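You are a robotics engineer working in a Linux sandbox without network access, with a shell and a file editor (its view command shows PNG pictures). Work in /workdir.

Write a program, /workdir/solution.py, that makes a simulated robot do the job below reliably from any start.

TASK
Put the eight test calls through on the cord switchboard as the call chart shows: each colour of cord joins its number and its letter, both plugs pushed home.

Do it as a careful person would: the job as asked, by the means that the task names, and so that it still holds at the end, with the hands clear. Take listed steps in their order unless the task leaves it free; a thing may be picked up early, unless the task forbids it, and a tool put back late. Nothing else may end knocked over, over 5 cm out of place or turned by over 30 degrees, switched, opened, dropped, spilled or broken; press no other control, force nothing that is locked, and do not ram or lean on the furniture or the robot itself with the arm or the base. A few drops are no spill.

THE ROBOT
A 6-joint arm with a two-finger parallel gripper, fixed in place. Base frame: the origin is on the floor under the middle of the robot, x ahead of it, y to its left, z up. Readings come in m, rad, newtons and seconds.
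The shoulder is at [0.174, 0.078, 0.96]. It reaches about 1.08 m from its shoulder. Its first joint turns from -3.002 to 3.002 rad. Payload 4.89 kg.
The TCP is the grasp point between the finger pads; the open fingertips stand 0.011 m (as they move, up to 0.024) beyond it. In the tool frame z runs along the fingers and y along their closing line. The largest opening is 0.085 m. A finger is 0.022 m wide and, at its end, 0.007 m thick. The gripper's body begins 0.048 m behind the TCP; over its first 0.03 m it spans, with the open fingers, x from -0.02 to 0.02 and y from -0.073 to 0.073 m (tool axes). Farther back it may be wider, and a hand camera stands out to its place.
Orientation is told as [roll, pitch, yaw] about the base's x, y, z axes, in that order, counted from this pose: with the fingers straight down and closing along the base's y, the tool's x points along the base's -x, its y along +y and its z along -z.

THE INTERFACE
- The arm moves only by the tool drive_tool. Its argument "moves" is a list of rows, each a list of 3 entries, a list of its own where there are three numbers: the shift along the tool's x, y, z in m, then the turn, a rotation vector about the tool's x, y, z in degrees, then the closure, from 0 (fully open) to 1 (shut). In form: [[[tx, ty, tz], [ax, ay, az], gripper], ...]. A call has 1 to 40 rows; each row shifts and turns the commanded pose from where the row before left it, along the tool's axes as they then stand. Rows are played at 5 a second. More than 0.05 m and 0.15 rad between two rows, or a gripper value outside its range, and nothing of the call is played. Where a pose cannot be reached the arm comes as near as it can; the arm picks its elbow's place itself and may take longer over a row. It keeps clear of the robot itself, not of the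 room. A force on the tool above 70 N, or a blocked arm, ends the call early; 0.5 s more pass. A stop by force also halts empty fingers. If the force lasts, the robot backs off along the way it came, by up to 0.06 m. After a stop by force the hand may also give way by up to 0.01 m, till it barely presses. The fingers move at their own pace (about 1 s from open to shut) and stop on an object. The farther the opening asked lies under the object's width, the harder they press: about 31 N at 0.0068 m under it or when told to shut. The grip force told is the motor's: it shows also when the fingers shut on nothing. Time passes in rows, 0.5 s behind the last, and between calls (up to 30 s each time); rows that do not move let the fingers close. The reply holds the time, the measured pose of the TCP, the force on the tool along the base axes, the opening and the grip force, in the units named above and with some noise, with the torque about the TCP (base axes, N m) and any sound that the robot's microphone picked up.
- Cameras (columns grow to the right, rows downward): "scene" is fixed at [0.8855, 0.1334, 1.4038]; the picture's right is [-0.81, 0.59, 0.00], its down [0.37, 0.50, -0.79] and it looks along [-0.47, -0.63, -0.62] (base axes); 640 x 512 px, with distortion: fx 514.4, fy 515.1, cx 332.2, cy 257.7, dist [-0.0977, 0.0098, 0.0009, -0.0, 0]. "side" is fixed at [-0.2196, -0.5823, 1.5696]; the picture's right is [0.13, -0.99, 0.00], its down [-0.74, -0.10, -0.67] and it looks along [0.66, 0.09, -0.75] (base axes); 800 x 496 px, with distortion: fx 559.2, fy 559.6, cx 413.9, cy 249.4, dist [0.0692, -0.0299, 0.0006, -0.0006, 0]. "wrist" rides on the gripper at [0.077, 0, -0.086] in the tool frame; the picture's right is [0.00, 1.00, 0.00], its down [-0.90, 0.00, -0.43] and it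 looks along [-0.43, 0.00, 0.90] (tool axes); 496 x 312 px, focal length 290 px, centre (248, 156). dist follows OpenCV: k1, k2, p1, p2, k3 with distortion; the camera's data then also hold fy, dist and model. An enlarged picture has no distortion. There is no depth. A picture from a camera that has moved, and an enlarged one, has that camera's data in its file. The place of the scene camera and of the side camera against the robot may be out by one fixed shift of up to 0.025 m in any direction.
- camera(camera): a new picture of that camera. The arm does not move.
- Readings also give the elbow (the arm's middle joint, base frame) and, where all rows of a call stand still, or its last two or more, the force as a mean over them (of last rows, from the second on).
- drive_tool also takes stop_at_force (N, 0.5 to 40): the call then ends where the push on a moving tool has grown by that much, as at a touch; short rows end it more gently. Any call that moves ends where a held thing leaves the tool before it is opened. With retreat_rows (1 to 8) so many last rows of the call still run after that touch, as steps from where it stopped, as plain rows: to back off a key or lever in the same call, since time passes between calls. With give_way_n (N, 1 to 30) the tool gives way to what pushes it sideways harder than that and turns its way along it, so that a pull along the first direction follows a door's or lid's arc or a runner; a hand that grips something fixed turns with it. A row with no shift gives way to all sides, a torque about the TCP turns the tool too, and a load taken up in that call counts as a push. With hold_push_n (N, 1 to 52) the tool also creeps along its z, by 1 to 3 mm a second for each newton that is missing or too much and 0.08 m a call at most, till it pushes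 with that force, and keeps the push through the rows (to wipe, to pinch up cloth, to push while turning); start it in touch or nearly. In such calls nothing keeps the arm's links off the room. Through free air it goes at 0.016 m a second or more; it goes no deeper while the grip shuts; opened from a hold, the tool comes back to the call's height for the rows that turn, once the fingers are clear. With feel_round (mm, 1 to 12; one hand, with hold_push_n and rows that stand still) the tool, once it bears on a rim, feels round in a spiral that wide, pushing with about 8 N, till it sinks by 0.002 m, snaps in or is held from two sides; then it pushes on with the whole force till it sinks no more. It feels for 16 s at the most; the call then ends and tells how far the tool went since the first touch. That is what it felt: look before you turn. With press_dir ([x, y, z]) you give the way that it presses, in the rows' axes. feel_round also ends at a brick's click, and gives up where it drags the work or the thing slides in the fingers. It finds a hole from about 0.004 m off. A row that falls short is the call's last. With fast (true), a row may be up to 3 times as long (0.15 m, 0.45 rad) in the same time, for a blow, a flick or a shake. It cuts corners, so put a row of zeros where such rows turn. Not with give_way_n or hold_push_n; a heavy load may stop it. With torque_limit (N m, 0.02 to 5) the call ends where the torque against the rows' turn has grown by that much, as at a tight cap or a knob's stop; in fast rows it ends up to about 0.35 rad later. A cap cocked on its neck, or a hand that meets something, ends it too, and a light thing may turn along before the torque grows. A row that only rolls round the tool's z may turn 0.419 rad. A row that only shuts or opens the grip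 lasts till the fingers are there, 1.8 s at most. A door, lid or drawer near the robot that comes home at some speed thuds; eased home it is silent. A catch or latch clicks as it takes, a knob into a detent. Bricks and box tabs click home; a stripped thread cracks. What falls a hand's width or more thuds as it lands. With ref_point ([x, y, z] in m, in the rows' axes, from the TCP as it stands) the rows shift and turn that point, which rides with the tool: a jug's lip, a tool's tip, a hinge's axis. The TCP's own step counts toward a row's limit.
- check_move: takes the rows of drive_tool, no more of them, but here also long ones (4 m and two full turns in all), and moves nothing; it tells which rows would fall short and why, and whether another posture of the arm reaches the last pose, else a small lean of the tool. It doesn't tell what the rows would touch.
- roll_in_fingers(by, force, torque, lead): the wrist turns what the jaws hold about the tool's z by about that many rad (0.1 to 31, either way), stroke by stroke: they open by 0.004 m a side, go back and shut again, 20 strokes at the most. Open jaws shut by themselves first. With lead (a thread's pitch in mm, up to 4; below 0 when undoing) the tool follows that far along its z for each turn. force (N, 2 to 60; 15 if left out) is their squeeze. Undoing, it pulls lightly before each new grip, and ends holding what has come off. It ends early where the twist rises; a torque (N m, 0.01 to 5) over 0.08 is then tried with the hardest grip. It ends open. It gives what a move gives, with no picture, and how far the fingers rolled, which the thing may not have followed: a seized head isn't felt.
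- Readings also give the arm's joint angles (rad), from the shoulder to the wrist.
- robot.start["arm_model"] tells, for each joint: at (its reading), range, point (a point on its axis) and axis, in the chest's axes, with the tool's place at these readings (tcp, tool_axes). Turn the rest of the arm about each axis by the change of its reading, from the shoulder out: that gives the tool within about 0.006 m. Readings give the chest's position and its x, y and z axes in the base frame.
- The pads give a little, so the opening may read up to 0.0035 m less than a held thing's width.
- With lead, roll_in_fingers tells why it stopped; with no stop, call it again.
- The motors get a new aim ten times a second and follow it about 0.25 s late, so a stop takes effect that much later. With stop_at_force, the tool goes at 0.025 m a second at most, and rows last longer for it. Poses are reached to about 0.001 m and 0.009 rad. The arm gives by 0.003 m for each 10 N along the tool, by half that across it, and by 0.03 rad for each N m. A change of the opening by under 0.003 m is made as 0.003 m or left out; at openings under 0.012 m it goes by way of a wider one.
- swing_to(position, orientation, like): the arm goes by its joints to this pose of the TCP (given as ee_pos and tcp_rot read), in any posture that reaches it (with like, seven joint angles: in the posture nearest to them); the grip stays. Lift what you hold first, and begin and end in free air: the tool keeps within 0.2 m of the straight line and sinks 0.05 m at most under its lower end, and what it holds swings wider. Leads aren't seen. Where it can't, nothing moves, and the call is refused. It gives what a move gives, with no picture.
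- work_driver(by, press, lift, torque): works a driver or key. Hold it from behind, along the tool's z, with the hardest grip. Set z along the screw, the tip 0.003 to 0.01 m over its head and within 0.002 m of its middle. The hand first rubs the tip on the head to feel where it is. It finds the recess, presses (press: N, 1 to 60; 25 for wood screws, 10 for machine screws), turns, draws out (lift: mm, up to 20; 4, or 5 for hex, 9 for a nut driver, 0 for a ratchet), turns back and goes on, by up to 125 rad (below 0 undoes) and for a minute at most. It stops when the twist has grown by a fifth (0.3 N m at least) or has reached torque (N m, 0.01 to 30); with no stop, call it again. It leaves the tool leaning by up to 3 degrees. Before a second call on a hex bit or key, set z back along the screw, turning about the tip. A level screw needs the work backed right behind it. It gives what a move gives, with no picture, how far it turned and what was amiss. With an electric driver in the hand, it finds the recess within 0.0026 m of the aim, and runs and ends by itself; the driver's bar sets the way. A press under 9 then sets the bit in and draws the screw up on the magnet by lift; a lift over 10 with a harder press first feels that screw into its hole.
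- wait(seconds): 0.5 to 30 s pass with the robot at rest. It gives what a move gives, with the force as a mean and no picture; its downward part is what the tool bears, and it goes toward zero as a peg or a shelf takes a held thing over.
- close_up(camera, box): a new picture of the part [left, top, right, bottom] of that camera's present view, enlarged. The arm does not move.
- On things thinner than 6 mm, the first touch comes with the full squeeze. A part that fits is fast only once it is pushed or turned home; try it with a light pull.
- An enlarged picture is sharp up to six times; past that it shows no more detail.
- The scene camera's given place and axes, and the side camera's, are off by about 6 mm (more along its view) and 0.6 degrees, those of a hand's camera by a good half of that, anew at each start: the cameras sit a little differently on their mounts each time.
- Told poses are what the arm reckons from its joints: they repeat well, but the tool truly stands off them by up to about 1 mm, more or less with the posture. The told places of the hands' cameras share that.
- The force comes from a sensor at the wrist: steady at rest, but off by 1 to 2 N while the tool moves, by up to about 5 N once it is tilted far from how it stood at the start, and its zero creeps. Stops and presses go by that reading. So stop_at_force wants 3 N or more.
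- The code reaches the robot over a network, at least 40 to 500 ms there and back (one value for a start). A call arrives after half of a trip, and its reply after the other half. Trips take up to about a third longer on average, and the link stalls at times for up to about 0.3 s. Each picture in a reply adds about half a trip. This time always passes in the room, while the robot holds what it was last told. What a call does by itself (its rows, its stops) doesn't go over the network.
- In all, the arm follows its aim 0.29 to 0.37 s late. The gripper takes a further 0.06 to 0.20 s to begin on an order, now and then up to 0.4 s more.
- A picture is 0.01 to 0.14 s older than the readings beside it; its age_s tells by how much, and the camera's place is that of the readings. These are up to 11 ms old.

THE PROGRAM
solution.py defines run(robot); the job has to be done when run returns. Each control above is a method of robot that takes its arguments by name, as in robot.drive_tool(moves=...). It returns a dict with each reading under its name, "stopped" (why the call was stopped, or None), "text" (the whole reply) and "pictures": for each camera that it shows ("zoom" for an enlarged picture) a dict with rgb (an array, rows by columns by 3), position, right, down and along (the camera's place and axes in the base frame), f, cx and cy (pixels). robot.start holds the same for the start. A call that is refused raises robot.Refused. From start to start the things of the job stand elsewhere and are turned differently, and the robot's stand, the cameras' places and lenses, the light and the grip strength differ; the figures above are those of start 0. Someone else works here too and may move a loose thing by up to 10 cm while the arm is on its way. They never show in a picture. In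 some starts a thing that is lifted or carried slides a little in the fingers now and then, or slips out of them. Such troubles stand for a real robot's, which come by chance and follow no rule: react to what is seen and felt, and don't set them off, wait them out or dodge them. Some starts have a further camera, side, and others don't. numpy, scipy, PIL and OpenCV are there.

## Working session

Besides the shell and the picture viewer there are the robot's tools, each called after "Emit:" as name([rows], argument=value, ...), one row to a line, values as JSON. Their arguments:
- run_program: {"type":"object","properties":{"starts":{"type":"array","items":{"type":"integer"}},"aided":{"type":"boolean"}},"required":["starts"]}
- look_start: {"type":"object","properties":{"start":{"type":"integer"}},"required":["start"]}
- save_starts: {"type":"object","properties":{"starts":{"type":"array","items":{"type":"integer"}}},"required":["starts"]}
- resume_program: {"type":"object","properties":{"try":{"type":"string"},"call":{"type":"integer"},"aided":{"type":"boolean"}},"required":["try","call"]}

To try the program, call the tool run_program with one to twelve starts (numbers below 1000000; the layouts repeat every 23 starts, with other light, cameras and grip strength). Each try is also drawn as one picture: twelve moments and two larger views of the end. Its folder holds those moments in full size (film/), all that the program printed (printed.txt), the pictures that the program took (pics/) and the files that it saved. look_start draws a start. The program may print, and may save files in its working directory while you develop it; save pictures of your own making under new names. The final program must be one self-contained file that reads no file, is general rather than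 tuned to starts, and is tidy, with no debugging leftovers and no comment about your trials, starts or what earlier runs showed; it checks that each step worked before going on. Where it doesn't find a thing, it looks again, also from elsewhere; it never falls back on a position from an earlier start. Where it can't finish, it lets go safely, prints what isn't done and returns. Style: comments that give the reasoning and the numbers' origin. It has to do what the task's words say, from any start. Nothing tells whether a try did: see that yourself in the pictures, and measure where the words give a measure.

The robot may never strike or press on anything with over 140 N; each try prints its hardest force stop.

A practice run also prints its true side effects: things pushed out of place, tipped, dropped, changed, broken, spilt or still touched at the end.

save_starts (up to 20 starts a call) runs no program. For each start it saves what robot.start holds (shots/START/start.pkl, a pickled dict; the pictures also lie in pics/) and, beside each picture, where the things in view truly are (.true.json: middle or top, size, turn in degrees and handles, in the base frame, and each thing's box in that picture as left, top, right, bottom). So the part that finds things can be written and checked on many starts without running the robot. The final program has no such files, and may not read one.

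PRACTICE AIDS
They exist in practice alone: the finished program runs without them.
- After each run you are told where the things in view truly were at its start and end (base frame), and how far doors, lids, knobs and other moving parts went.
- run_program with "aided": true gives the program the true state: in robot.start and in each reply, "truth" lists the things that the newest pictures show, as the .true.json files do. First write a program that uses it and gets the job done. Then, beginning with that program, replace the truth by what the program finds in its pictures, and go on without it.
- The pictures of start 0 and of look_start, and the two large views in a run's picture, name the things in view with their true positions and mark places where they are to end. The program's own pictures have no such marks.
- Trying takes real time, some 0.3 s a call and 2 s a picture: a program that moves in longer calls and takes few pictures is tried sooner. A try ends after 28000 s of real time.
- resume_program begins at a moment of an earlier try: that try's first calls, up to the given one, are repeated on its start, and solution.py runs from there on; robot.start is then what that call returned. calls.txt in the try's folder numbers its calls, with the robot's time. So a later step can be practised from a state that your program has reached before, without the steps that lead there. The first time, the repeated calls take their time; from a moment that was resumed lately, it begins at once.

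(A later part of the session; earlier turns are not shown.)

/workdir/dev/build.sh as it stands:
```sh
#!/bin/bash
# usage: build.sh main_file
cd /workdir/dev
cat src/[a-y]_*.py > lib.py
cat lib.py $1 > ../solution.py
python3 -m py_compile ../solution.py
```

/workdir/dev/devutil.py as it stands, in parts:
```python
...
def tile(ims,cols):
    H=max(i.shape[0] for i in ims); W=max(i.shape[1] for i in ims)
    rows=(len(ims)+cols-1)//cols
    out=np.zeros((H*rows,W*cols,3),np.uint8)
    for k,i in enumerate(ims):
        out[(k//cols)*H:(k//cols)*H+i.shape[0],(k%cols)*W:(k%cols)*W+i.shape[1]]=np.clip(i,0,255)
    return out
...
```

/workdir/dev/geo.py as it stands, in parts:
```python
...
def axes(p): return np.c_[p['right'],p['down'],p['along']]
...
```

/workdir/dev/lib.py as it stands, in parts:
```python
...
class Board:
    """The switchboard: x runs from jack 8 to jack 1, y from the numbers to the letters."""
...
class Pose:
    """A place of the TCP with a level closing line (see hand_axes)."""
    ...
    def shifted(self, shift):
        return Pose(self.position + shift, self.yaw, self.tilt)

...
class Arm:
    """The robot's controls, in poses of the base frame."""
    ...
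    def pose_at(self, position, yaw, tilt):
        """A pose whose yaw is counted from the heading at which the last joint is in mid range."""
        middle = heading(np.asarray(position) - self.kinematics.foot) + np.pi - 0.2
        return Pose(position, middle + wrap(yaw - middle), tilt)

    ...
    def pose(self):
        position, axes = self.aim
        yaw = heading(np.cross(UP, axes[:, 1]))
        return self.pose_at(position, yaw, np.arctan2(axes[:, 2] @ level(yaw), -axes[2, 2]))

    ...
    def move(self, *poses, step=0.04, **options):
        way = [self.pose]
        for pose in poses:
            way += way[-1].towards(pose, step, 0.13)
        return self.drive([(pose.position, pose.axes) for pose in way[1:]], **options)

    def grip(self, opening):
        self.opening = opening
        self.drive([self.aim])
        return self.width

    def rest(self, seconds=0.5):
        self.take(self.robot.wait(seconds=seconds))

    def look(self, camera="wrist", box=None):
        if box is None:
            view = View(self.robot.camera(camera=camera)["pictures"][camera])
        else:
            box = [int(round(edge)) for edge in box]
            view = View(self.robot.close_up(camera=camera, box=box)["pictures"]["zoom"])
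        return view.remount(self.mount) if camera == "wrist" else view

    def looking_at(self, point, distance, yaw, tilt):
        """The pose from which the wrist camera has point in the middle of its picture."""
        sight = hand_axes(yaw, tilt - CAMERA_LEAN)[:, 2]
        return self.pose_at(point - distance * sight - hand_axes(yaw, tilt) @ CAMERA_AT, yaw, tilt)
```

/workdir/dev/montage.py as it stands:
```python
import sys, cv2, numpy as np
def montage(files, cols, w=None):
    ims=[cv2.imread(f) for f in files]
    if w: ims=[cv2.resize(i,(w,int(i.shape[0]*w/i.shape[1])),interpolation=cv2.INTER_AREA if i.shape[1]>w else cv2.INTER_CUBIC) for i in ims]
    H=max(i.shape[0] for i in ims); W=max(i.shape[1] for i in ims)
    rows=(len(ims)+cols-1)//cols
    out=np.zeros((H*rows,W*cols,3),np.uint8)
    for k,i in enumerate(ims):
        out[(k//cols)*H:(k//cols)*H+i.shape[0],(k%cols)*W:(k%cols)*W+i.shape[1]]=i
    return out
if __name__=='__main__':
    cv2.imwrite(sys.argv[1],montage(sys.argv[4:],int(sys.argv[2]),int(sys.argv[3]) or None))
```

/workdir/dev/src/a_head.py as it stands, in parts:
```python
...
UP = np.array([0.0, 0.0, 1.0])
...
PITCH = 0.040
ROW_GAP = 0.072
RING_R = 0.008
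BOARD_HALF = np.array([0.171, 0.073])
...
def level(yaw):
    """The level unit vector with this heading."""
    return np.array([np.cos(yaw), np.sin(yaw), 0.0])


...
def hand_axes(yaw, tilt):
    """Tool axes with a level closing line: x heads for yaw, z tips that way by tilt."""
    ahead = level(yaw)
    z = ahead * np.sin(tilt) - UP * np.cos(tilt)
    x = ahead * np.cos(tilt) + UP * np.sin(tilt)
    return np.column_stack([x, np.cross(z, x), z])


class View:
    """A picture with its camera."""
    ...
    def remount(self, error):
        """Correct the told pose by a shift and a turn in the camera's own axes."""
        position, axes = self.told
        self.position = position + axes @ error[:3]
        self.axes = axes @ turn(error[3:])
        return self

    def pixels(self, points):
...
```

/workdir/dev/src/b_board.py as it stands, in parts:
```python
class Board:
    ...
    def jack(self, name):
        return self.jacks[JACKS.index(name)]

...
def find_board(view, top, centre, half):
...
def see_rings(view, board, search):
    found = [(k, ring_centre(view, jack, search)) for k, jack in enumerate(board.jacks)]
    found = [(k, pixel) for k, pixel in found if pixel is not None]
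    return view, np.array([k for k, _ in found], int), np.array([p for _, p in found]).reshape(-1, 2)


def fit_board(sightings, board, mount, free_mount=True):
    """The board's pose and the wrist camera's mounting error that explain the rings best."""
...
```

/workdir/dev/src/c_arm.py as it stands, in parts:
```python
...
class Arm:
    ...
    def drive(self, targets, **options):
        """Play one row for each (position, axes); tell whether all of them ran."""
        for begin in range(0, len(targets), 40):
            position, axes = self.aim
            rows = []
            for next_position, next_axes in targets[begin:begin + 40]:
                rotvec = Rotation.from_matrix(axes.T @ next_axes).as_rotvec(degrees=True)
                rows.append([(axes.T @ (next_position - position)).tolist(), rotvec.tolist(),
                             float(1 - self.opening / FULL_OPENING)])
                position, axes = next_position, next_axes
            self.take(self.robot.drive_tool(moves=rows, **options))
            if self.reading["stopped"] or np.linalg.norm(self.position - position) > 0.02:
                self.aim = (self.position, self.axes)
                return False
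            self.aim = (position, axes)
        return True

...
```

View /workdir/dev/m4.png

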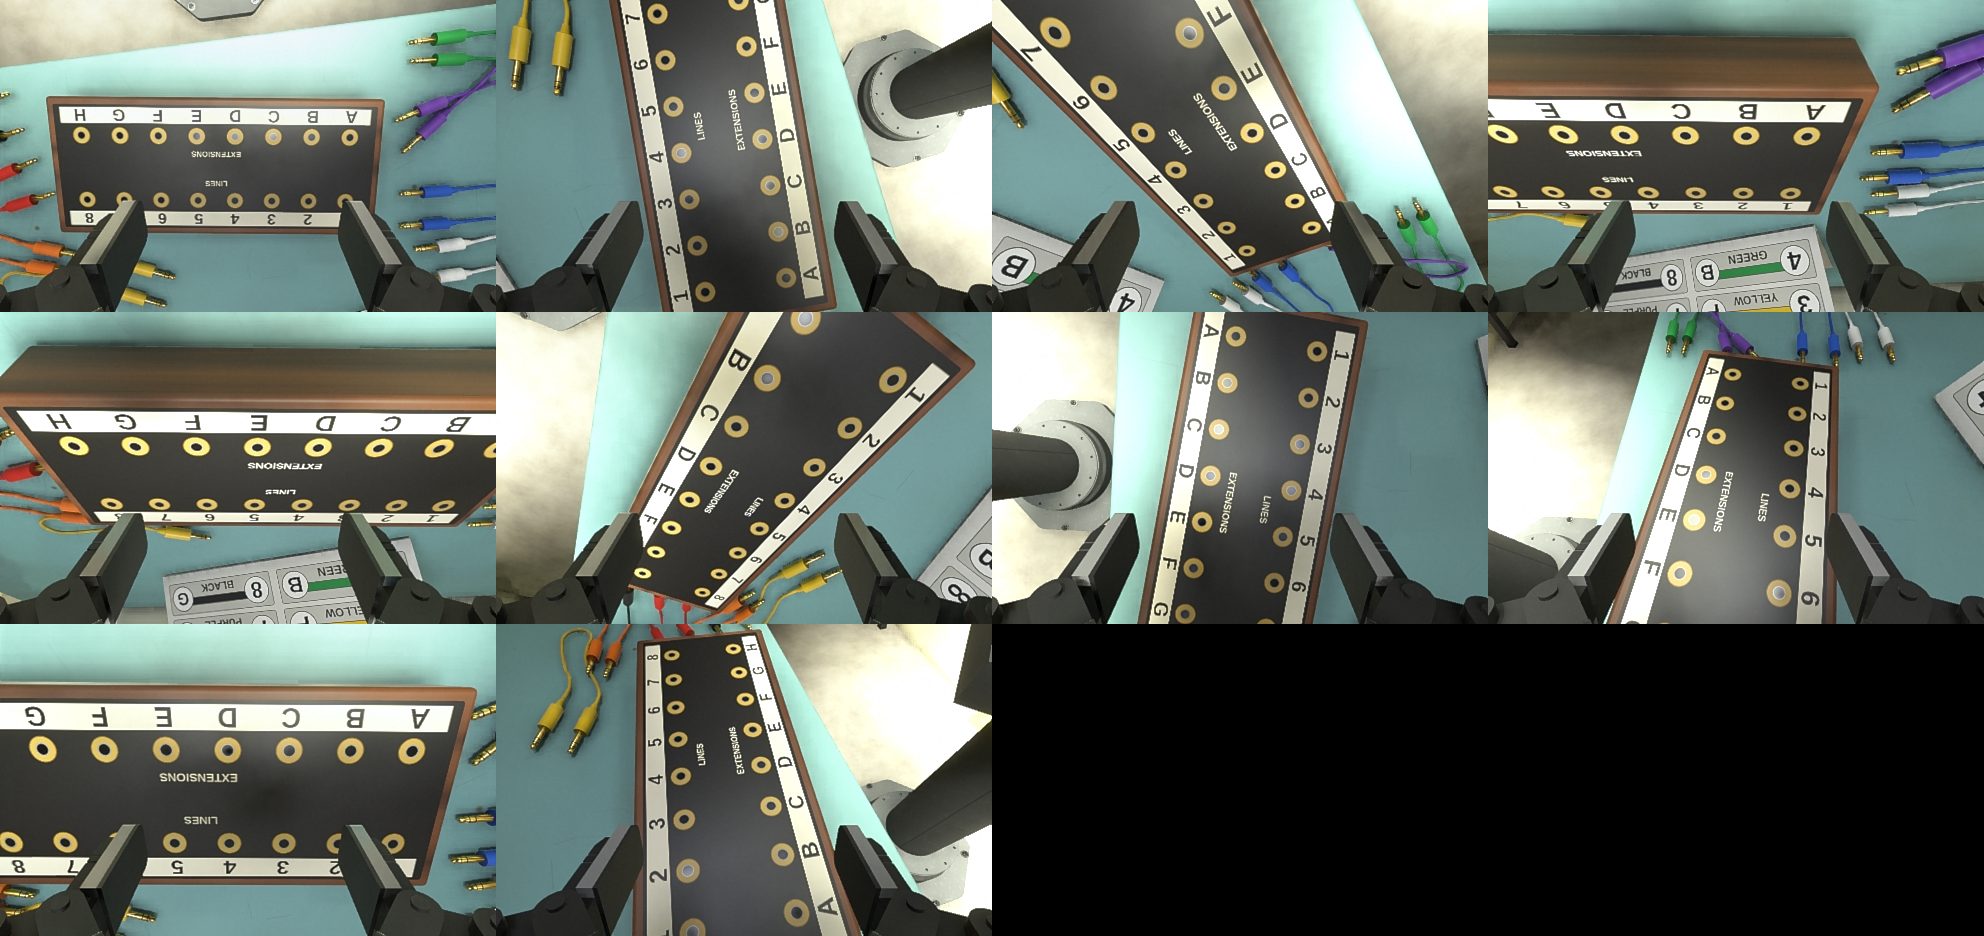

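```bash
cd /workdir/dev; sed -i 's/^ROW_GAP = 0.072/ROW_GAP = 0.070/; s/^RING_R = 0.008$/RING_R = 0.0086/' src/a_head.py
sed -i '/ring_centre.r/d' src/b_board.py
cat > expcommon.py <<'E'

import pickle
D=np.radians
np.set_printoptions(precision=4,suppress=True,linewidth=150)
def calib(robot,arm):
    sc,board=find_board(View(robot.start['pictures']['scene']),0.80,np.array([0.3,-0.3,0]),0.9)
    views=[]
    y0=board.yaw+np.pi/2
    for dist,dy,tilt,off in [(0.30,0,15,0),(0.24,80,40,0),(0.2,0,-25,0.06),(0.2,0,-25,-0.06),(0.24,-80,45,0)]:
        p=arm.looking_at(board.centre+board.axes[:,0]*off,dist,y0+D(dy),D(tilt))
        arm.move(p)
        views.append(arm.look())
    sc,board=find_board(views[0],0.80,board.centre,0.3)
    for search in(0.012,0.003):
        S=[see_rings(v.remount(arm.mount),board,search) for v in views]
        board,arm.mount,err=fit_board(S,board,np.zeros(6))
    print('board',board.pose,arm.mount,err)
    return board
def zoom(arm,c,X,half):
    v=View(arm.robot.start['pictures'][c])
    u=v.pixels(np.array(X));h=half/np.linalg.norm(X-v.position)*v.focal[0]
    return arm.look(c,[u[0]-h,u[1]-h*.8,u[0]+h,u[1]+h*.8])
def say(arm,t):
    r=arm.reading; print(t,r['t'],arm.position,'err',(arm.position-arm.aim[0])*1000,'F',arm.force,r['moment'],'w',r['width'],r['gripper_force'],r['stopped'],{k:v for k,v in r.items() if k not in('stopped','text','t','ee_pos','tcp_rot','wrist_force','moment','width','gripper_force','joint angles','elbow','chest position','chest axes','pictures','truth',"joints allow a turn about the tool's z of")})
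CORNER=np.array([-0.011,0,0.024])
def do_plug(arm,board,centre,yaw,jack,th=55,dy=0):
    th=D(th)
    a=level(yaw); tip=np.array(centre)+a*0.037; tip[2]=board.table+0.0073
    corner=tip-a*0.048; corner[2]=board.table+0.001
    p=arm.pose_at(corner-hand_axes(yaw,th)@CORNER,yaw,th)
    tip_t=p.axes.T@(tip-p.position)
    arm.opening=0.030
    arm.move(Pose([*arm.position[:2],0.95],arm.pose.yaw,arm.pose.tilt),p.shifted(UP*0.15),p.shifted(UP*0.02)); arm.look()
    arm.move(p,step=0.005,stop_at_force=5); say(arm,'down')
    zoom(arm,'scene',tip,0.12)
    arm.grip(0); say(arm,'grip'); arm.look()
    arm.move(p.shifted(UP*0.04),step=0.02); say(arm,'lift'); arm.look(box=[124,40,372,250])
    J=board.jack(jack)
    y2=board.yaw+np.pi/2+D(dy); t2=th-np.pi/2
    q=arm.pose_at(J-hand_axes(y2,t2)@tip_t,y2,t2)
    arm.move(Pose([*p.position[:2],0.88],p.yaw,p.tilt),q.shifted(UP*0.06),step=0.03); say(arm,'carry'); arm.look('scene');arm.look(box=[124,40,372,250])
    arm.move(q.shifted(UP*0.004),step=0.02); arm.rest(); say(arm,'hover'); arm.look(box=[124,40,372,250]); zoom(arm,'scene',J,0.07)
    for d in np.arange(0.0,0.034,0.003):
        ok=arm.move(q.shifted(-UP*d),stop_at_force=30); say(arm,'in %.3f'%d)
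        if not ok or arm.force[2]>45: break
    arm.look(); zoom(arm,'scene',J,0.07)
    arm.grip(0.026); say(arm,'open')
    arm.move(arm.pose.shifted(-arm.pose.axes[:,2]*0.08),step=0.02); say(arm,'away'); arm.look()
    arm.move(arm.pose.shifted(UP*0.1)); zoom(arm,'scene',J,0.25)
E
cat expcommon.py > exp2.py; cat >> exp2.py <<'E'
def run(robot):
    arm=Arm(robot)
    board=calib(robot,arm)
    do_plug(arm,board,[0.687,-0.381,0.747],D(223),'A')
E
./build.sh exp2.py
```

```text
(no output)
```

Emit:
run_program(starts=[0], aided=true)

```text
start 0: the program ran to its end; ended at 52 s after 44 calls; force stops 0; side effects: none; picture: runs/006_start0/film.png
truly, at the start (base frame, m): red patch cord middle [0.185, -0.786, 0.743]; red patch plug middle [0.265, -0.692, 0.747], turned -51.0 degrees; red patch plug middle [0.293, -0.726, 0.747], turned 130.0 degrees; blue patch cord middle [0.791, -0.313, 0.743]; blue patch plug middle [0.687, -0.381, 0.747], turned 133.0 degrees; blue patch plug middle [0.717, -0.413, 0.747], turned 134.0 degrees; yellow patch cord middle [0.311, -0.925, 0.743]; yellow patch plug middle [0.372, -0.816, 0.747], turned 141.0 degrees; yellow patch plug middle [0.406, -0.844, 0.747], turned -39.0 degrees; green patch cord middle [0.669, -0.201, 0.743]; green patch plug middle [0.568, -0.272, 0.747], turned -45.0 degrees; green patch plug middle [0.599, -0.303, 0.747], turned 135.0 degrees; white patch cord middle [0.845, -0.373, 0.743]; white patch plug middle [0.773, -0.474, 0.747], turned -26.0 degrees; white patch plug middle [0.813, -0.493, 0.747], turned 155.0 degrees; orange patch cord middle [0.259, -0.847, 0.743]
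truly, at the end (base frame, m): red patch cord middle [0.185, -0.786, 0.743]; red patch plug middle [0.265, -0.692, 0.747], turned -51.0 degrees; red patch plug middle [0.293, -0.726, 0.747], turned 130.0 degrees; blue patch cord middle [0.791, -0.313, 0.743]; blue patch plug middle [0.687, -0.381, 0.747], turned 133.0 degrees; blue patch plug middle [0.717, -0.413, 0.747], turned 134.0 degrees; yellow patch cord middle [0.311, -0.925, 0.743]; yellow patch plug middle [0.372, -0.816, 0.747], turned 141.0 degrees; yellow patch plug middle [0.406, -0.844, 0.747], turned -39.0 degrees; green patch cord middle [0.669, -0.201, 0.743]; green patch plug middle [0.568, -0.272, 0.747], turned -45.0 degrees; green patch plug middle [0.599, -0.303, 0.747], turned 135.0 degrees; white patch cord middle [0.845, -0.373, 0.743]; white patch plug middle [0.773, -0.474, 0.747], turned -26.0 degrees; white patch plug middle [0.813, -0.493, 0.747], turned 155.0 degrees; orange patch cord middle [0.259, -0.847, 0.743]
2.42, -1.91]}
lift 25.4 [ 0.517  -0.5424  0.9287] err [0. 0. 0.] F [ 0.1 -2.2 -1.7] [0.39, 0.04, -0.02] w 0.0 25.4 None {'out of reach, approached as far as the arm can': 'row 1 (row 1: joint 3 at its end (1 is at the shoulder); short by 0.008 m and 0.07 rad)'}
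carry 26.8 [ 0.519  -0.5384  0.9274] err [0. 0. 0.] F [-0.1 -2.7 -1.9] [0.45, 0.01, -0.06] w 0.0 25.0 None {'out of reach, approached as far as the arm can': 'row 1 (row 1: joint 3 at its end (1 is at the shoulder); short by 0.011 m and 0.087 rad)'}
hover 32.0 [ 0.6051 -0.4629  0.8655] err [-0.0918  0.5551 -0.5002] F [-1.6  1.4 -0.1] [-0.19, -0.21, 0.03] w 0.0 24.7 None {'mean force': [-1.74, 1.38, -0.1]}
in 0.000 33.7 [ 0.6055 -0.4633  0.8617] err [ 0.3082  0.1551 -0.3002] F [-1.7  1.2  0. ] [-0.16, -0.21, 0.05] w 0.0 25.3 None {}
in 0.003 34.9 [ 0.6053 -0.4629  0.8584] err [ 0.1082  0.5551 -0.6002] F [-1.5  1.3 -0.2] [-0.19, -0.19, 0.04] w 0.0 25.0 None {}
in 0.006 36.0 [ 0.6052 -0.4629  0.8555] err [ 0.0082  0.5551 -0.5002] F [-1.8  1.6  0.1] [-0.2, -0.22, 0.05] w 0.0 24.8 None {}
in 0.009 37.0 [ 0.6056 -0.4631  0.8524] err [ 0.4082  0.3551 -0.6002] F [-1.7  1.5  0.1] [-0.19, -0.21, 0.05] w 0.0 24.6 None {}
in 0.012 38.1 [ 0.6055 -0.4629  0.8496] err [ 0.3082  0.5551 -0.4002] F [-1.7  1.8  0.5] [-0.2, -0.18, 0.03] w 0.0 24.3 None {}
in 0.015 39.3 [ 0.6053 -0.4632  0.8468] err [ 0.1082  0.2551 -0.2002] F [-1.5  1.7  0.4] [-0.19, -0.18, 0.04] w 0.0 25.1 None {}
in 0.018 40.4 [ 0.6053 -0.4631  0.8436] err [ 0.1082  0.3551 -0.4002] F [-1.9  1.7  0.8] [-0.16, -0.2, 0.05] w 0.0 24.8 None {}
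in 0.021 41.5 [ 0.6054 -0.4631  0.8408] err [ 0.2082  0.3551 -0.2002] F [-1.6  1.6  0.5] [-0.17, -0.17, 0.03] w 0.0 25.2 None {}
in 0.024 42.6 [ 0.6054 -0.4631  0.8376] err [ 0.2082  0.3551 -0.4002] F [-2.   1.4  0.3] [-0.16, -0.23, 0.06] w 0.0 24.8 None {}
in 0.027 43.7 [ 0.6053 -0.4631  0.8346] err [ 0.1082  0.3551 -0.4002] F [-1.9  1.5  0.3] [-0.17, -0.22, 0.06] w 0.0 25.1 None {}
in 0.030 44.8 [ 0.6055 -0.463   0.8314] err [ 0.3082  0.4551 -0.6002] F [-1.6  1.2 -0.2] [-0.17, -0.19, 0.04] w 0.0 24.9 None {}
in 0.033 46.0 [ 0.6054 -0.463   0.8285] err [ 0.2082  0.4551 -0.5002] F [-1.7  1.9  0.7] [-0.18, -0.19, 0.04] w 0.0 25.0 None {}
open 48.1 [ 0.6054 -0.463   0.8284] err [ 0.2082  0.4551 -0.6002] F [-1.7  1.8  0.3] [-0.21, -0.2, 0.06] w 0.026 0.1 None {'mean force': [-1.63, 1.74, 0.36]}
away 49.8 [ 0.5822 -0.4234  0.8939] err [-0.6249 -0.0105 -0.6324] F [-1.8  1.4  0. ] [-0.17, -0.21, 0.05] w 0.026 0.0 None {}
```

```bash
cd /workdir; head -8 runs/006_start0/printed.txt; cat runs/006_start0/calls.txt | head -20
```

```text
board [ 0.508  -0.5766  0.8006  0.5092] [ 0.0006  0.0015  0.001   0.0002  0.0022 -0.0066] 0.00013627570848935214
down 22.2 [ 0.5124 -0.5494  0.9324] err [0. 0. 0.] F [-0.1 -2.4 -2. ] [0.44, 0.0, -0.02] w 0.0296 0.1 None {'out of reach, approached as far as the arm can': 'row 3 (row 3: joint 3 at its end (1 is at the shoulder); short by 0.005 m and 0.035 rad)'}
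grip 24.0 [ 0.5125 -0.5495  0.9325] err [ 0.1 -0.1  0.1] F [-0.1 -2.4 -1.8] [0.41, -0.01, -0.03] w 0.0 25.4 None {'mean force': [-0.02, -2.42, -1.91]}
lift 25.4 [ 0.517  -0.5424  0.9287] err [0. 0. 0.] F [ 0.1 -2.2 -1.7] [0.39, 0.04, -0.02] w 0.0 25.4 None {'out of reach, approached as far as the arm can': 'row 1 (row 1: joint 3 at its end (1 is at the shoulder); short by 0.008 m and 0.07 rad)'}
carry 26.8 [ 0.519  -0.5384  0.9274] err [0. 0. 0.] F [-0.1 -2.7 -1.9] [0.45, 0.01, -0.06] w 0.0 25.0 None {'out of reach, approached as far as the arm can': 'row 1 (row 1: joint 3 at its end (1 is at the shoulder); short by 0.011 m and 0.087 rad)'}
hover 32.0 [ 0.6051 -0.4629  0.8655] err [-0.0918  0.5551 -0.5002] F [-1.6  1.4 -0.1] [-0.19, -0.21, 0.03] w 0.0 24.7 None {'mean force': [-1.74, 1.38, -0.1]}
in 0.000 33.7 [ 0.6055 -0.4633  0.8617] err [ 0.3082  0.1551 -0.3002] F [-1.7  1.2  0. ] [-0.16, -0.21, 0.05] w 0.0 25.3 None {}
in 0.003 34.9 [ 0.6053 -0.4629  0.8584] err [ 0.1082  0.5551 -0.6002] F [-1.5  1.3 -0.2] [-0.19, -0.19, 0.04] w 0.0 25.0 None {}
1 3.1 s drive_tool
2 3.3 s camera
3 6.8 s drive_tool
4 7.0 s camera
5 10.8 s drive_tool
6 11.0 s camera
7 12.8 s drive_tool
8 13.0 s camera
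9 17.1 s drive_tool
10 17.3 s camera
11 20.4 s drive_tool
12 20.6 s camera
13 22.2 s drive_tool
14 22.4 s close_up
15 24.0 s drive_tool
16 24.2 s camera
17 25.4 s drive_tool
18 25.6 s close_up
19 26.8 s drive_tool
20 27.0 s camera
```

View /workdir/runs/006_start0/film.png

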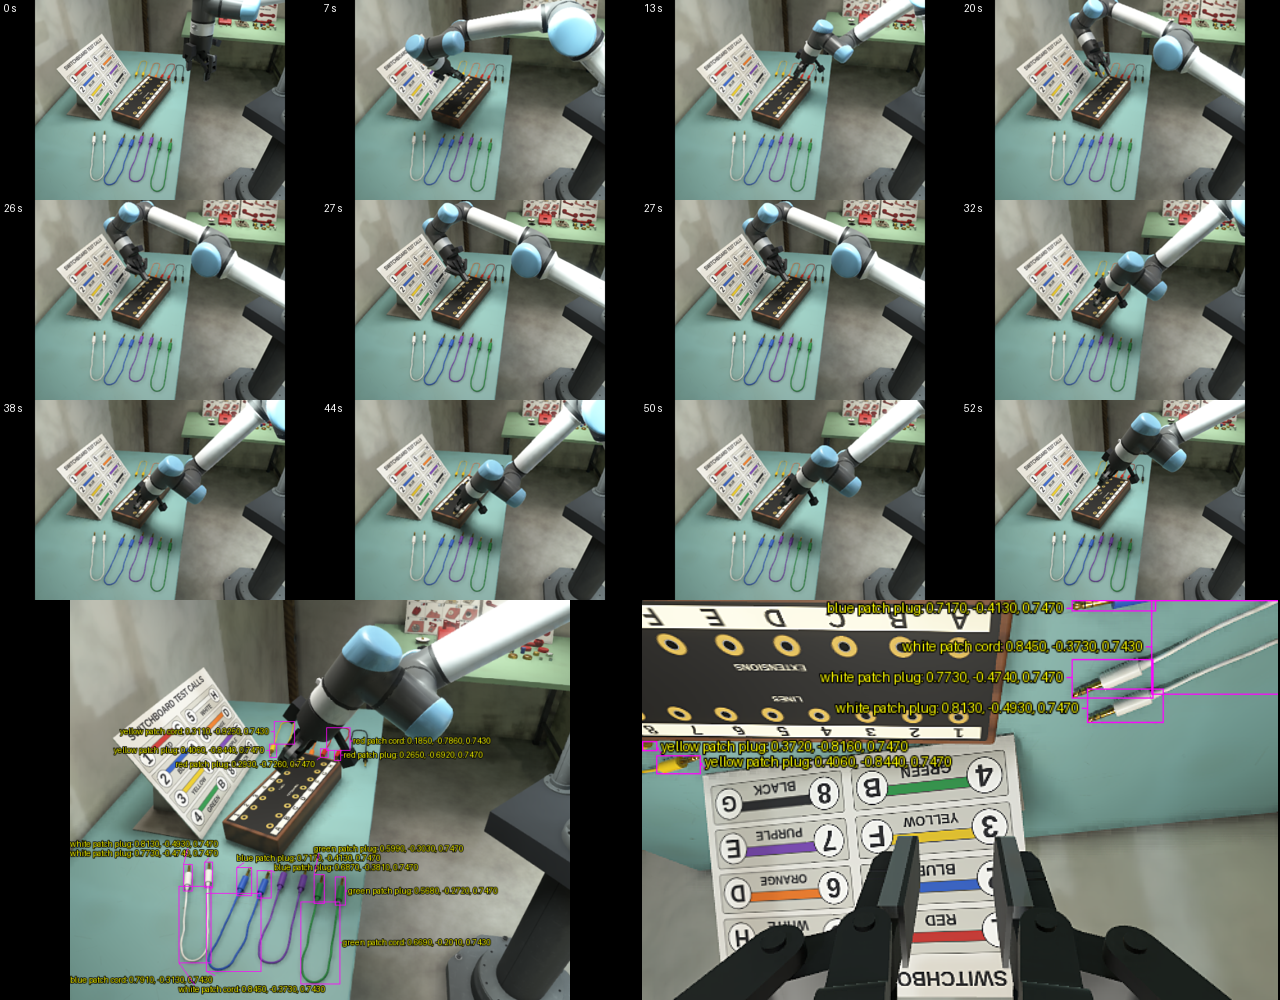

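```bash
cd /workdir/dev; python3 - <<'E'
s=open('src/c_arm.py').read()
s=s.replace('''            if self.reading["stopped"] or np.linalg.norm(self.position - position) > 0.02:''','''            if self.reading["stopped"] or "out of reach" in self.reading["text"]:''')
open('src/c_arm.py','w').write(s)
s=open('expcommon.py').read()
s=s.replace("arm.move(Pose([*arm.position[:2],0.95],arm.pose.yaw,arm.pose.tilt),p.shifted(UP*0.15),p.shifted(UP*0.02))","arm.move(Pose([*arm.position[:2],0.95],arm.pose.yaw,0),Pose([*p.position[:2],0.93],p.yaw,0),p.shifted(UP*0.08),p.shifted(UP*0.02))")
s=s.replace("arm.move(Pose([*p.position[:2],0.88],p.yaw,p.tilt),q.shifted(UP*0.06),step=0.03)","arm.move(Pose([*p.position[:2],0.88],p.yaw,0),q.shifted(UP*0.06),step=0.03)")
open('expcommon.py','w').write(s)
E
cat expcommon.py > exp2.py; cat >> exp2.py <<'E'
def run(robot):
    arm=Arm(robot)
    board=calib(robot,arm)
    do_plug(arm,board,[0.687,-0.381,0.747],D(223),'A')
E
./build.sh exp2.py
```

```text
(no output)
```

Emit:
run_program(starts=[0], aided=true)

```text
start 0: the program ran to its end; ended at 64 s after 45 calls; force stops 0; side effects: none; picture: runs/007_start0/film.png
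truly, at the start (base frame, m): red patch cord middle [0.185, -0.786, 0.743]; red patch plug middle [0.265, -0.692, 0.747], turned -51.0 degrees; red patch plug middle [0.293, -0.726, 0.747], turned 130.0 degrees; blue patch cord middle [0.791, -0.313, 0.743]; blue patch plug middle [0.687, -0.381, 0.747], turned 133.0 degrees; blue patch plug middle [0.717, -0.413, 0.747], turned 134.0 degrees; yellow patch cord middle [0.311, -0.925, 0.743]; yellow patch plug middle [0.372, -0.816, 0.747], turned 141.0 degrees; yellow patch plug middle [0.406, -0.844, 0.747], turned -39.0 degrees; green patch cord middle [0.669, -0.201, 0.743]; green patch plug middle [0.568, -0.272, 0.747], turned -45.0 degrees; green patch plug middle [0.599, -0.303, 0.747], turned 135.0 degrees; white patch cord middle [0.845, -0.373, 0.743]; white patch plug middle [0.773, -0.474, 0.747], turned -26.0 degrees; white patch plug middle [0.813, -0.493, 0.747], turned 155.0 degrees; orange patch cord middle [0.259, -0.847, 0.743]
truly, at the end (base frame, m): red patch cord middle [0.185, -0.786, 0.743]; red patch plug middle [0.265, -0.692, 0.747], turned -51.0 degrees; red patch plug middle [0.293, -0.726, 0.747], turned 130.0 degrees; blue patch cord middle [0.675, -0.546, 0.857]; blue patch plug middle [0.613, -0.478, 0.809], turned 121.0 degrees; blue patch plug middle [0.67, -0.474, 0.755], turned -164.0 degrees; yellow patch cord middle [0.311, -0.925, 0.743]; yellow patch plug middle [0.372, -0.816, 0.747], turned 141.0 degrees; yellow patch plug middle [0.406, -0.844, 0.747], turned -39.0 degrees; green patch cord middle [0.669, -0.201, 0.743]; green patch plug middle [0.568, -0.272, 0.747], turned -45.0 degrees; green patch plug middle [0.599, -0.303, 0.747], turned 135.0 degrees; white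 patch cord middle [0.845, -0.373, 0.743]; white patch plug middle [0.773, -0.474, 0.747], turned -26.0 degrees; white patch plug middle [0.813, -0.493, 0.747], turned 155.0 degrees; orange patch cord middle [0.259, -0.847, 0.743]
.8  3.2 -0.4] [-0.3, -0.14, 0.42] w 0.03 0.1 None {}
grip 32.2 [ 0.7049 -0.3646  0.7639] err [ 0.0913 -0.2069 -0.5753] F [-1.9  3.3 -0.2] [-0.27, -0.16, 0.44] w 0.0144 30.8 None {'mean force': [-1.83, 3.27, -0.29]}
lift 34.0 [ 0.7049 -0.365   0.8035] err [ 0.0913 -0.6069 -0.9753] F [-1.7  3.4 -1.5] [-0.37, -0.04, 0.42] w 0.0144 30.7 None {}
carry 39.9 [ 0.605  -0.4638  0.9217] err [-0.3198 -0.2063 -0.3491] F [-1.3  1.7  0.1] [-0.19, -0.14, 0.0] w 0.0144 30.5 None {}
hover 43.3 [ 0.6047 -0.4638  0.8661] err [-0.6198 -0.2063  0.0509] F [-1.8  1.7 -0.1] [-0.21, -0.22, 0.04] w 0.0144 30.5 None {'mean force': [-1.68, 1.7, 0.0]}
in 0.000 45.0 [ 0.6049 -0.4636  0.8619] err [-0.4198 -0.0063 -0.1491] F [-1.7  1.7  0. ] [-0.19, -0.21, 0.04] w 0.0144 30.8 None {}
in 0.003 46.1 [ 0.605  -0.4636  0.8593] err [-0.3198 -0.0063  0.2509] F [-1.6  1.6  1.1] [-0.21, -0.29, 0.07] w 0.0144 30.6 None {}
in 0.006 47.2 [ 0.6056 -0.464   0.8558] err [ 0.2802 -0.4063 -0.2491] F [-0.1  0.6  0. ] [-0.27, -0.27, 0.04] w 0.0144 30.4 None {}
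in 0.009 48.3 [ 0.6056 -0.4637  0.8528] err [ 0.2802 -0.1063 -0.2491] F [-1.3  0.6  0.1] [-0.14, -0.23, 0.08] w 0.0144 30.1 None {}
in 0.012 49.4 [ 0.6054 -0.4641  0.8505] err [ 0.0802 -0.5063  0.4509] F [-1.2  1.2  2.1] [-0.21, -0.18, 0.02] w 0.0144 30.9 None {}
in 0.015 50.5 [ 0.6055 -0.464   0.8476] err [ 0.1802 -0.4063  0.5509] F [-1.1  1.2  3.3] [-0.27, -0.22, 0.03] w 0.0144 30.5 None {}
in 0.018 51.6 [ 0.6057 -0.4638  0.8452] err [ 0.3802 -0.2063  1.1509] F [-1.3  1.1  3.2] [-0.25, -0.22, 0.03] w 0.0144 31.1 None {}
in 0.021 52.7 [ 0.6055 -0.4639  0.8431] err [ 0.1802 -0.3063  2.0509] F [-2.   1.4  5.3] [-0.27, -0.27, 0.06] w 0.0144 30.8 None {}
in 0.024 53.8 [ 0.6055 -0.4636  0.8417] err [ 0.1802 -0.0063  3.6509] F [-2.8  1.9  9. ] [-0.26, -0.28, 0.07] w 0.0144 30.9 None {}
in 0.027 54.9 [ 0.6055 -0.4637  0.8394] err [ 0.1802 -0.1063  4.3509] F [-2.5  1.8  9.7] [-0.29, -0.28, 0.05] w 0.0144 30.7 None {}
in 0.030 56.0 [ 0.6054 -0.4639  0.8359] err [ 0.0802 -0.3063  3.8509] F [-2.   2.6 10.4] [-0.29, -0.31, 0.07] w 0.0144 30.3 None {}
in 0.033 57.1 [ 0.6053 -0.4638  0.8335] err [-0.0198 -0.2063  4.4509] F [-2.8  2.1 10.2] [-0.32, -0.34, 0.08] w 0.0144 31.1 None {}
open 59.9 [ 0.6053 -0.4637  0.8334] err [-0.0198 -0.1063  4.3509] F [-2.3  2.   0.7] [-0.19, -0.24, 0.08] w 0.026 0.1 None {'mean force': [-2.29, 1.84, 0.75]}
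away 61.8 [ 0.5828 -0.4238  0.8936] err [-0.2045 -0.3007 -0.9813] F [-1.8  1.6 -0.4] [-0.24, -0.24, 0.03] w 0.026 0.0 None {}
```

```bash
cd /workdir; P=runs/007_start0/pics; ls $P/*.png | tail -11; python3 dev/montage.py dev/m1.png 4 496 $(ls $P/*.png | tail -12)
```

```text
runs/007_start0/pics/018_zoom.png
runs/007_start0/pics/021_wrist.png
runs/007_start0/pics/023_zoom.png
runs/007_start0/pics/026_scene.png
runs/007_start0/pics/027_zoom.png
runs/007_start0/pics/030_zoom.png
runs/007_start0/pics/031_zoom.png
runs/007_start0/pics/047_wrist.png
runs/007_start0/pics/048_zoom.png
runs/007_start0/pics/051_wrist.png
runs/007_start0/pics/054_zoom.png
```

View /workdir/dev/m1.png

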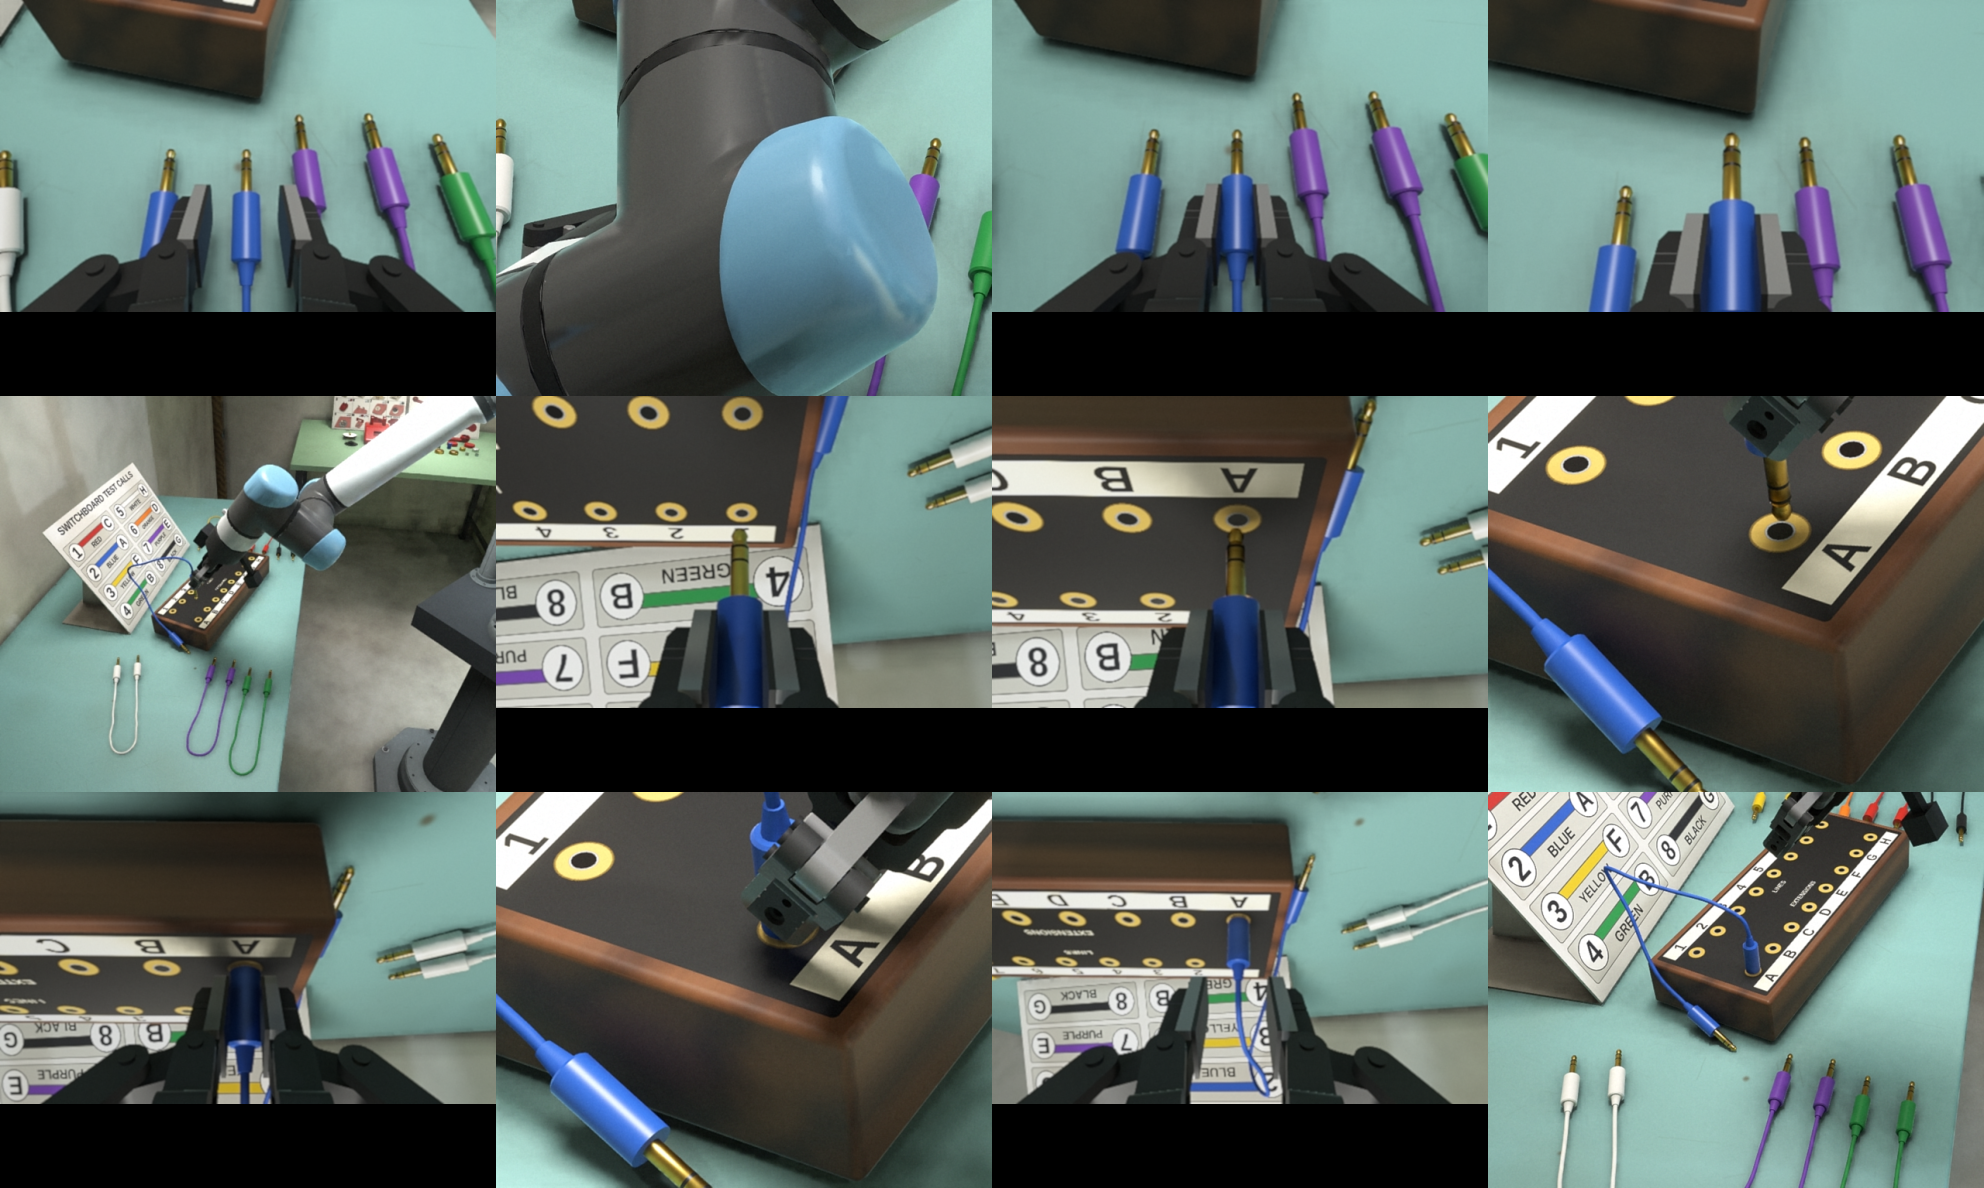

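View /workdir/runs/007_start0/film.png

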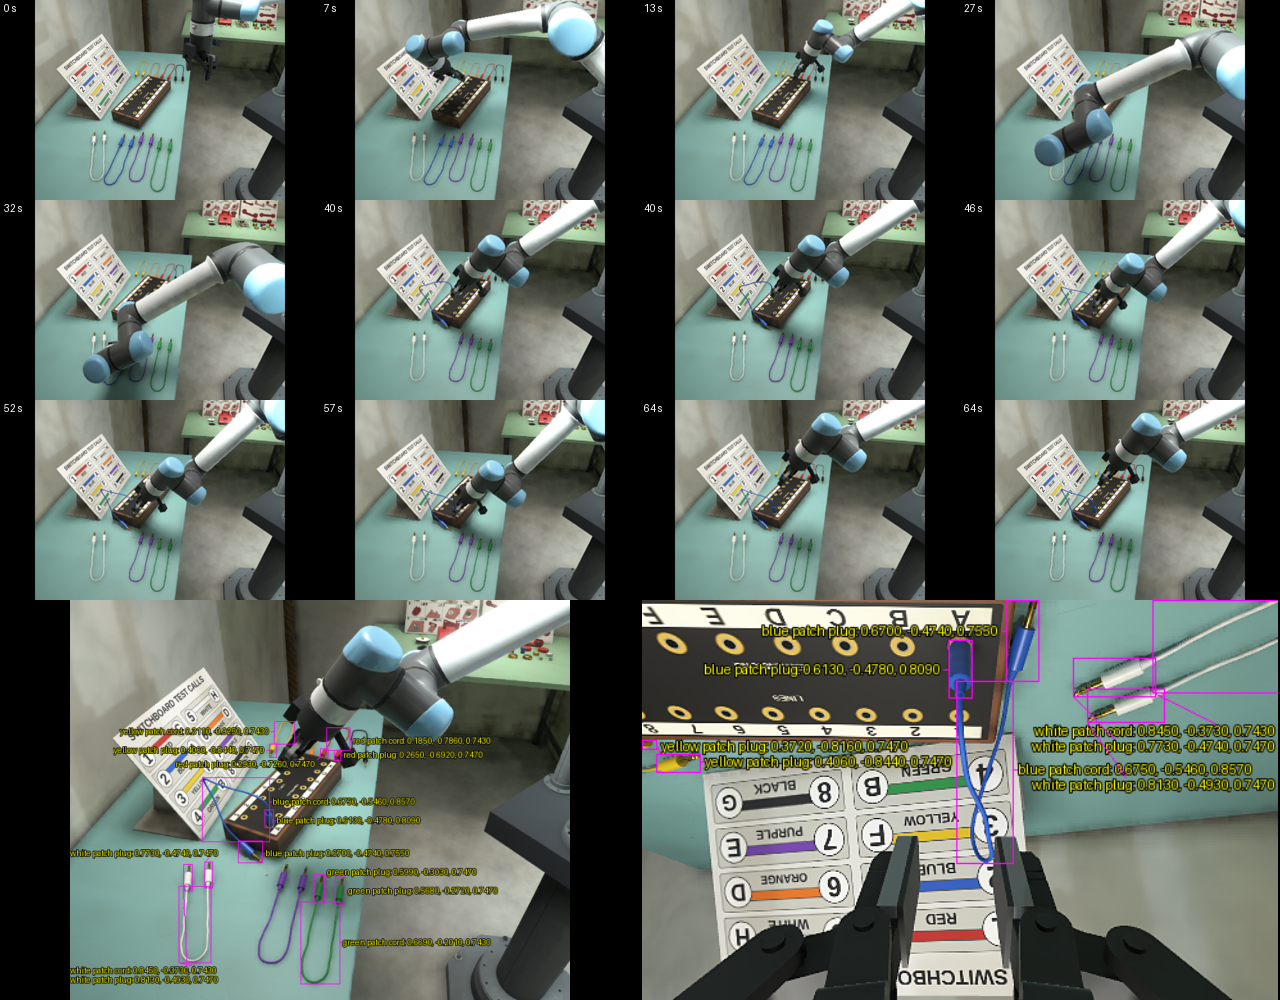

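```bash
cd /workdir/dev; pip list 2>/dev/null | head -30; cat expcommon.py > exp3.py; cat >> exp3.py <<'E'
def both(arm,X,h=0.3):
    zoom(arm,'scene',X,h); zoom(arm,'side',X,h)
def pick(arm,board,centre,yaw,th):
    a=level(yaw); tip=np.array(centre)+a*0.037; tip[2]=board.table+0.0073
    corner=tip-a*0.048; corner[2]=board.table+0.001
    p=arm.pose_at(corner-hand_axes(yaw,th)@CORNER,yaw,th)
    arm.opening=0.030
    arm.move(Pose([*arm.position[:2],0.95],arm.pose.yaw,0),Pose([*p.position[:2],0.93],p.yaw,0),p.shifted(UP*0.08),p.shifted(UP*0.02))
    arm.move(p,step=0.005,stop_at_force=5); say(arm,'down')
    arm.grip(0); say(arm,'grip')
    return p,p.axes.T@(tip-p.position)
def run(robot):
    arm=Arm(robot)
    board=Board(0.5081,-0.5767,0.8005,0.5055)
    p,tip_t=pick(arm,board,[0.265,-0.692,0.747],D(39),D(55))
    X=p.position+UP*0.1
    arm.rest(1); say(arm,'rest')
    arm.move(p.shifted(UP*0.05),step=0.02); both(arm,X)
    arm.move(p.shifted(UP*0.12),step=0.02); both(arm,X)
    arm.move(p.shifted(UP*0.25),step=0.02); both(arm,X)
    arm.move(p.shifted(UP*0.42),step=0.02); arm.rest(2); say(arm,'hang'); both(arm,X+UP*0.1)
    arm.move(Pose(p.position+UP*0.42,p.yaw,D(-35)),step=0.02); arm.rest(2); both(arm,X+UP*0.1)
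    arm.move(Pose(p.position+UP*0.42,p.yaw,p.tilt),p.shifted(UP*0.003),step=0.02); both(arm,X)
    arm.grip(0.03); arm.move(p.shifted(UP*0.2)); both(arm,X)
E
./build.sh exp3.py
```

```text
(no output)
```

Emit:
run_program(starts=[0], aided=true)

```text
start 0: the program crashed; ended at 14 s after 7 calls; force stops 0; side effects: sb red a is still touched; picture: runs/008_start0/film.png
truly, at the start (base frame, m): red patch cord middle [0.185, -0.786, 0.743]; red patch plug middle [0.265, -0.692, 0.747], turned -51.0 degrees; red patch plug middle [0.293, -0.726, 0.747], turned 130.0 degrees; blue patch cord middle [0.791, -0.313, 0.743]; blue patch plug middle [0.687, -0.381, 0.747], turned 133.0 degrees; blue patch plug middle [0.717, -0.413, 0.747], turned 134.0 degrees; yellow patch cord middle [0.311, -0.925, 0.743]; yellow patch plug middle [0.372, -0.816, 0.747], turned 141.0 degrees; yellow patch plug middle [0.406, -0.844, 0.747], turned -39.0 degrees; green patch cord middle [0.669, -0.201, 0.743]; green patch plug middle [0.568, -0.272, 0.747], turned -45.0 degrees; green patch plug middle [0.599, -0.303, 0.747], turned 135.0 degrees; white patch cord middle [0.845, -0.373, 0.743]; white patch plug middle [0.773, -0.474, 0.747], turned -26.0 degrees; white patch plug middle [0.813, -0.493, 0.747], turned 155.0 degrees; orange patch cord middle [0.259, -0.847, 0.743]
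truly, at the end (base frame, m): red patch cord middle [0.185, -0.782, 0.758]; red patch plug middle [0.265, -0.692, 0.798], turned 121.0 degrees; red patch plug middle [0.294, -0.727, 0.747], turned 129.0 degrees; blue patch cord middle [0.791, -0.313, 0.743]; blue patch plug middle [0.687, -0.381, 0.747], turned 133.0 degrees; blue patch plug middle [0.717, -0.413, 0.747], turned 134.0 degrees; yellow patch cord middle [0.311, -0.925, 0.743]; yellow patch plug middle [0.372, -0.816, 0.747], turned 141.0 degrees; yellow patch plug middle [0.406, -0.844, 0.747], turned -39.0 degrees; green patch cord middle [0.669, -0.201, 0.743]; green patch plug middle [0.568, -0.272, 0.747], turned -45.0 degrees; green patch plug middle [0.599, -0.303, 0.747], turned 135.0 degrees; white patch cord middle [0.845, -0.373, 0.743]; white patch plug middle [0.773, -0.474, 0.747], turned -26.0 degrees; white patch plug middle [0.813, -0.493, 0.747], turned 155.0 degrees; orange patch cord middle [0.259, -0.847, 0.743]
down 9.0 [ 0.246  -0.7077  0.7635] err [-0.0763 -0.3759 -0.7765] F [-0.5 -2.1 -1.7] [0.28, -0.21, 0.14] w 0.0304 0.2 None {}
grip 10.5 [ 0.2461 -0.7077  0.7634] err [ 0.0237 -0.3759 -0.8765] F [-0.5 -2.2 -1.7] [0.29, -0.23, 0.14] w 0.0144 30.9 None {'mean force': [-0.54, -2.19, -1.89]}
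rest 12.2 [ 0.2461 -0.7077  0.7634] err [ 0.0237 -0.3759 -0.8765] F [-0.6 -2.4 -1.8] [0.32, -0.24, 0.15] w 0.0144 30.9 None {'mean force': [-0.55, -2.19, -1.8]}
Traceback (most recent call last):
  File "solution.py", line 422, in run
    arm.move(p.shifted(UP*0.05),step=0.02); both(arm,X)
                                            ~~~~^^^^^^^
  File "solution.py", line 406, in both
    zoom(arm,'scene',X,h); zoom(arm,'side',X,h)
                           ~~~~^^^^^^^^^^^^^^^^
  File "solution.py", line 377, in zoom
    return arm.look(c,[u[0]-h,u[1]-h*.8,u[0]+h,u[1]+h*.8])
           ~~~~~~~~^^^^^^^^^^^^^^^^^^^^^^^^^^^^^^^^^^^^^^^
  File "solution.py", line 348, in look
    view = View(self.robot.close_up(camera=camera, box=box)["pictures"]["zoom"])
                ~~~~~~~~~~~~~~~~~~~^^^^^^^^^^^^^^^^^^^^^^^^
Refused: 500 is not a number from 0 to 496
```

```bash
cd /workdir/dev; python3 - <<'E'
s=open('expcommon.py').read()
s=s.replace("return arm.look(c,[u[0]-h,u[1]-h*.8,u[0]+h,u[1]+h*.8])","return arm.look(c,np.clip([u[0]-h,u[1]-h*.8,u[0]+h,u[1]+h*.8],0,np.tile(v.size,2)))")
e=open('exp3.py').read()
e=e[e.index('def both'):]
s+=e[:e.index('def run')]
open('expcommon.py','w').write(s)
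open('exp3.py','w').write(e[e.index('def run'):])
E
cat > build.sh <<'E'
#!/bin/bash
# usage: build.sh files...
cd /workdir/dev
cat src/[a-y]_*.py > lib.py
cat lib.py "$@" > ../solution.py
python3 -m py_compile ../solution.py; rm -rf ../__pycache__
E
./build.sh expcommon.py exp3.py
```

```text
(no output)
```

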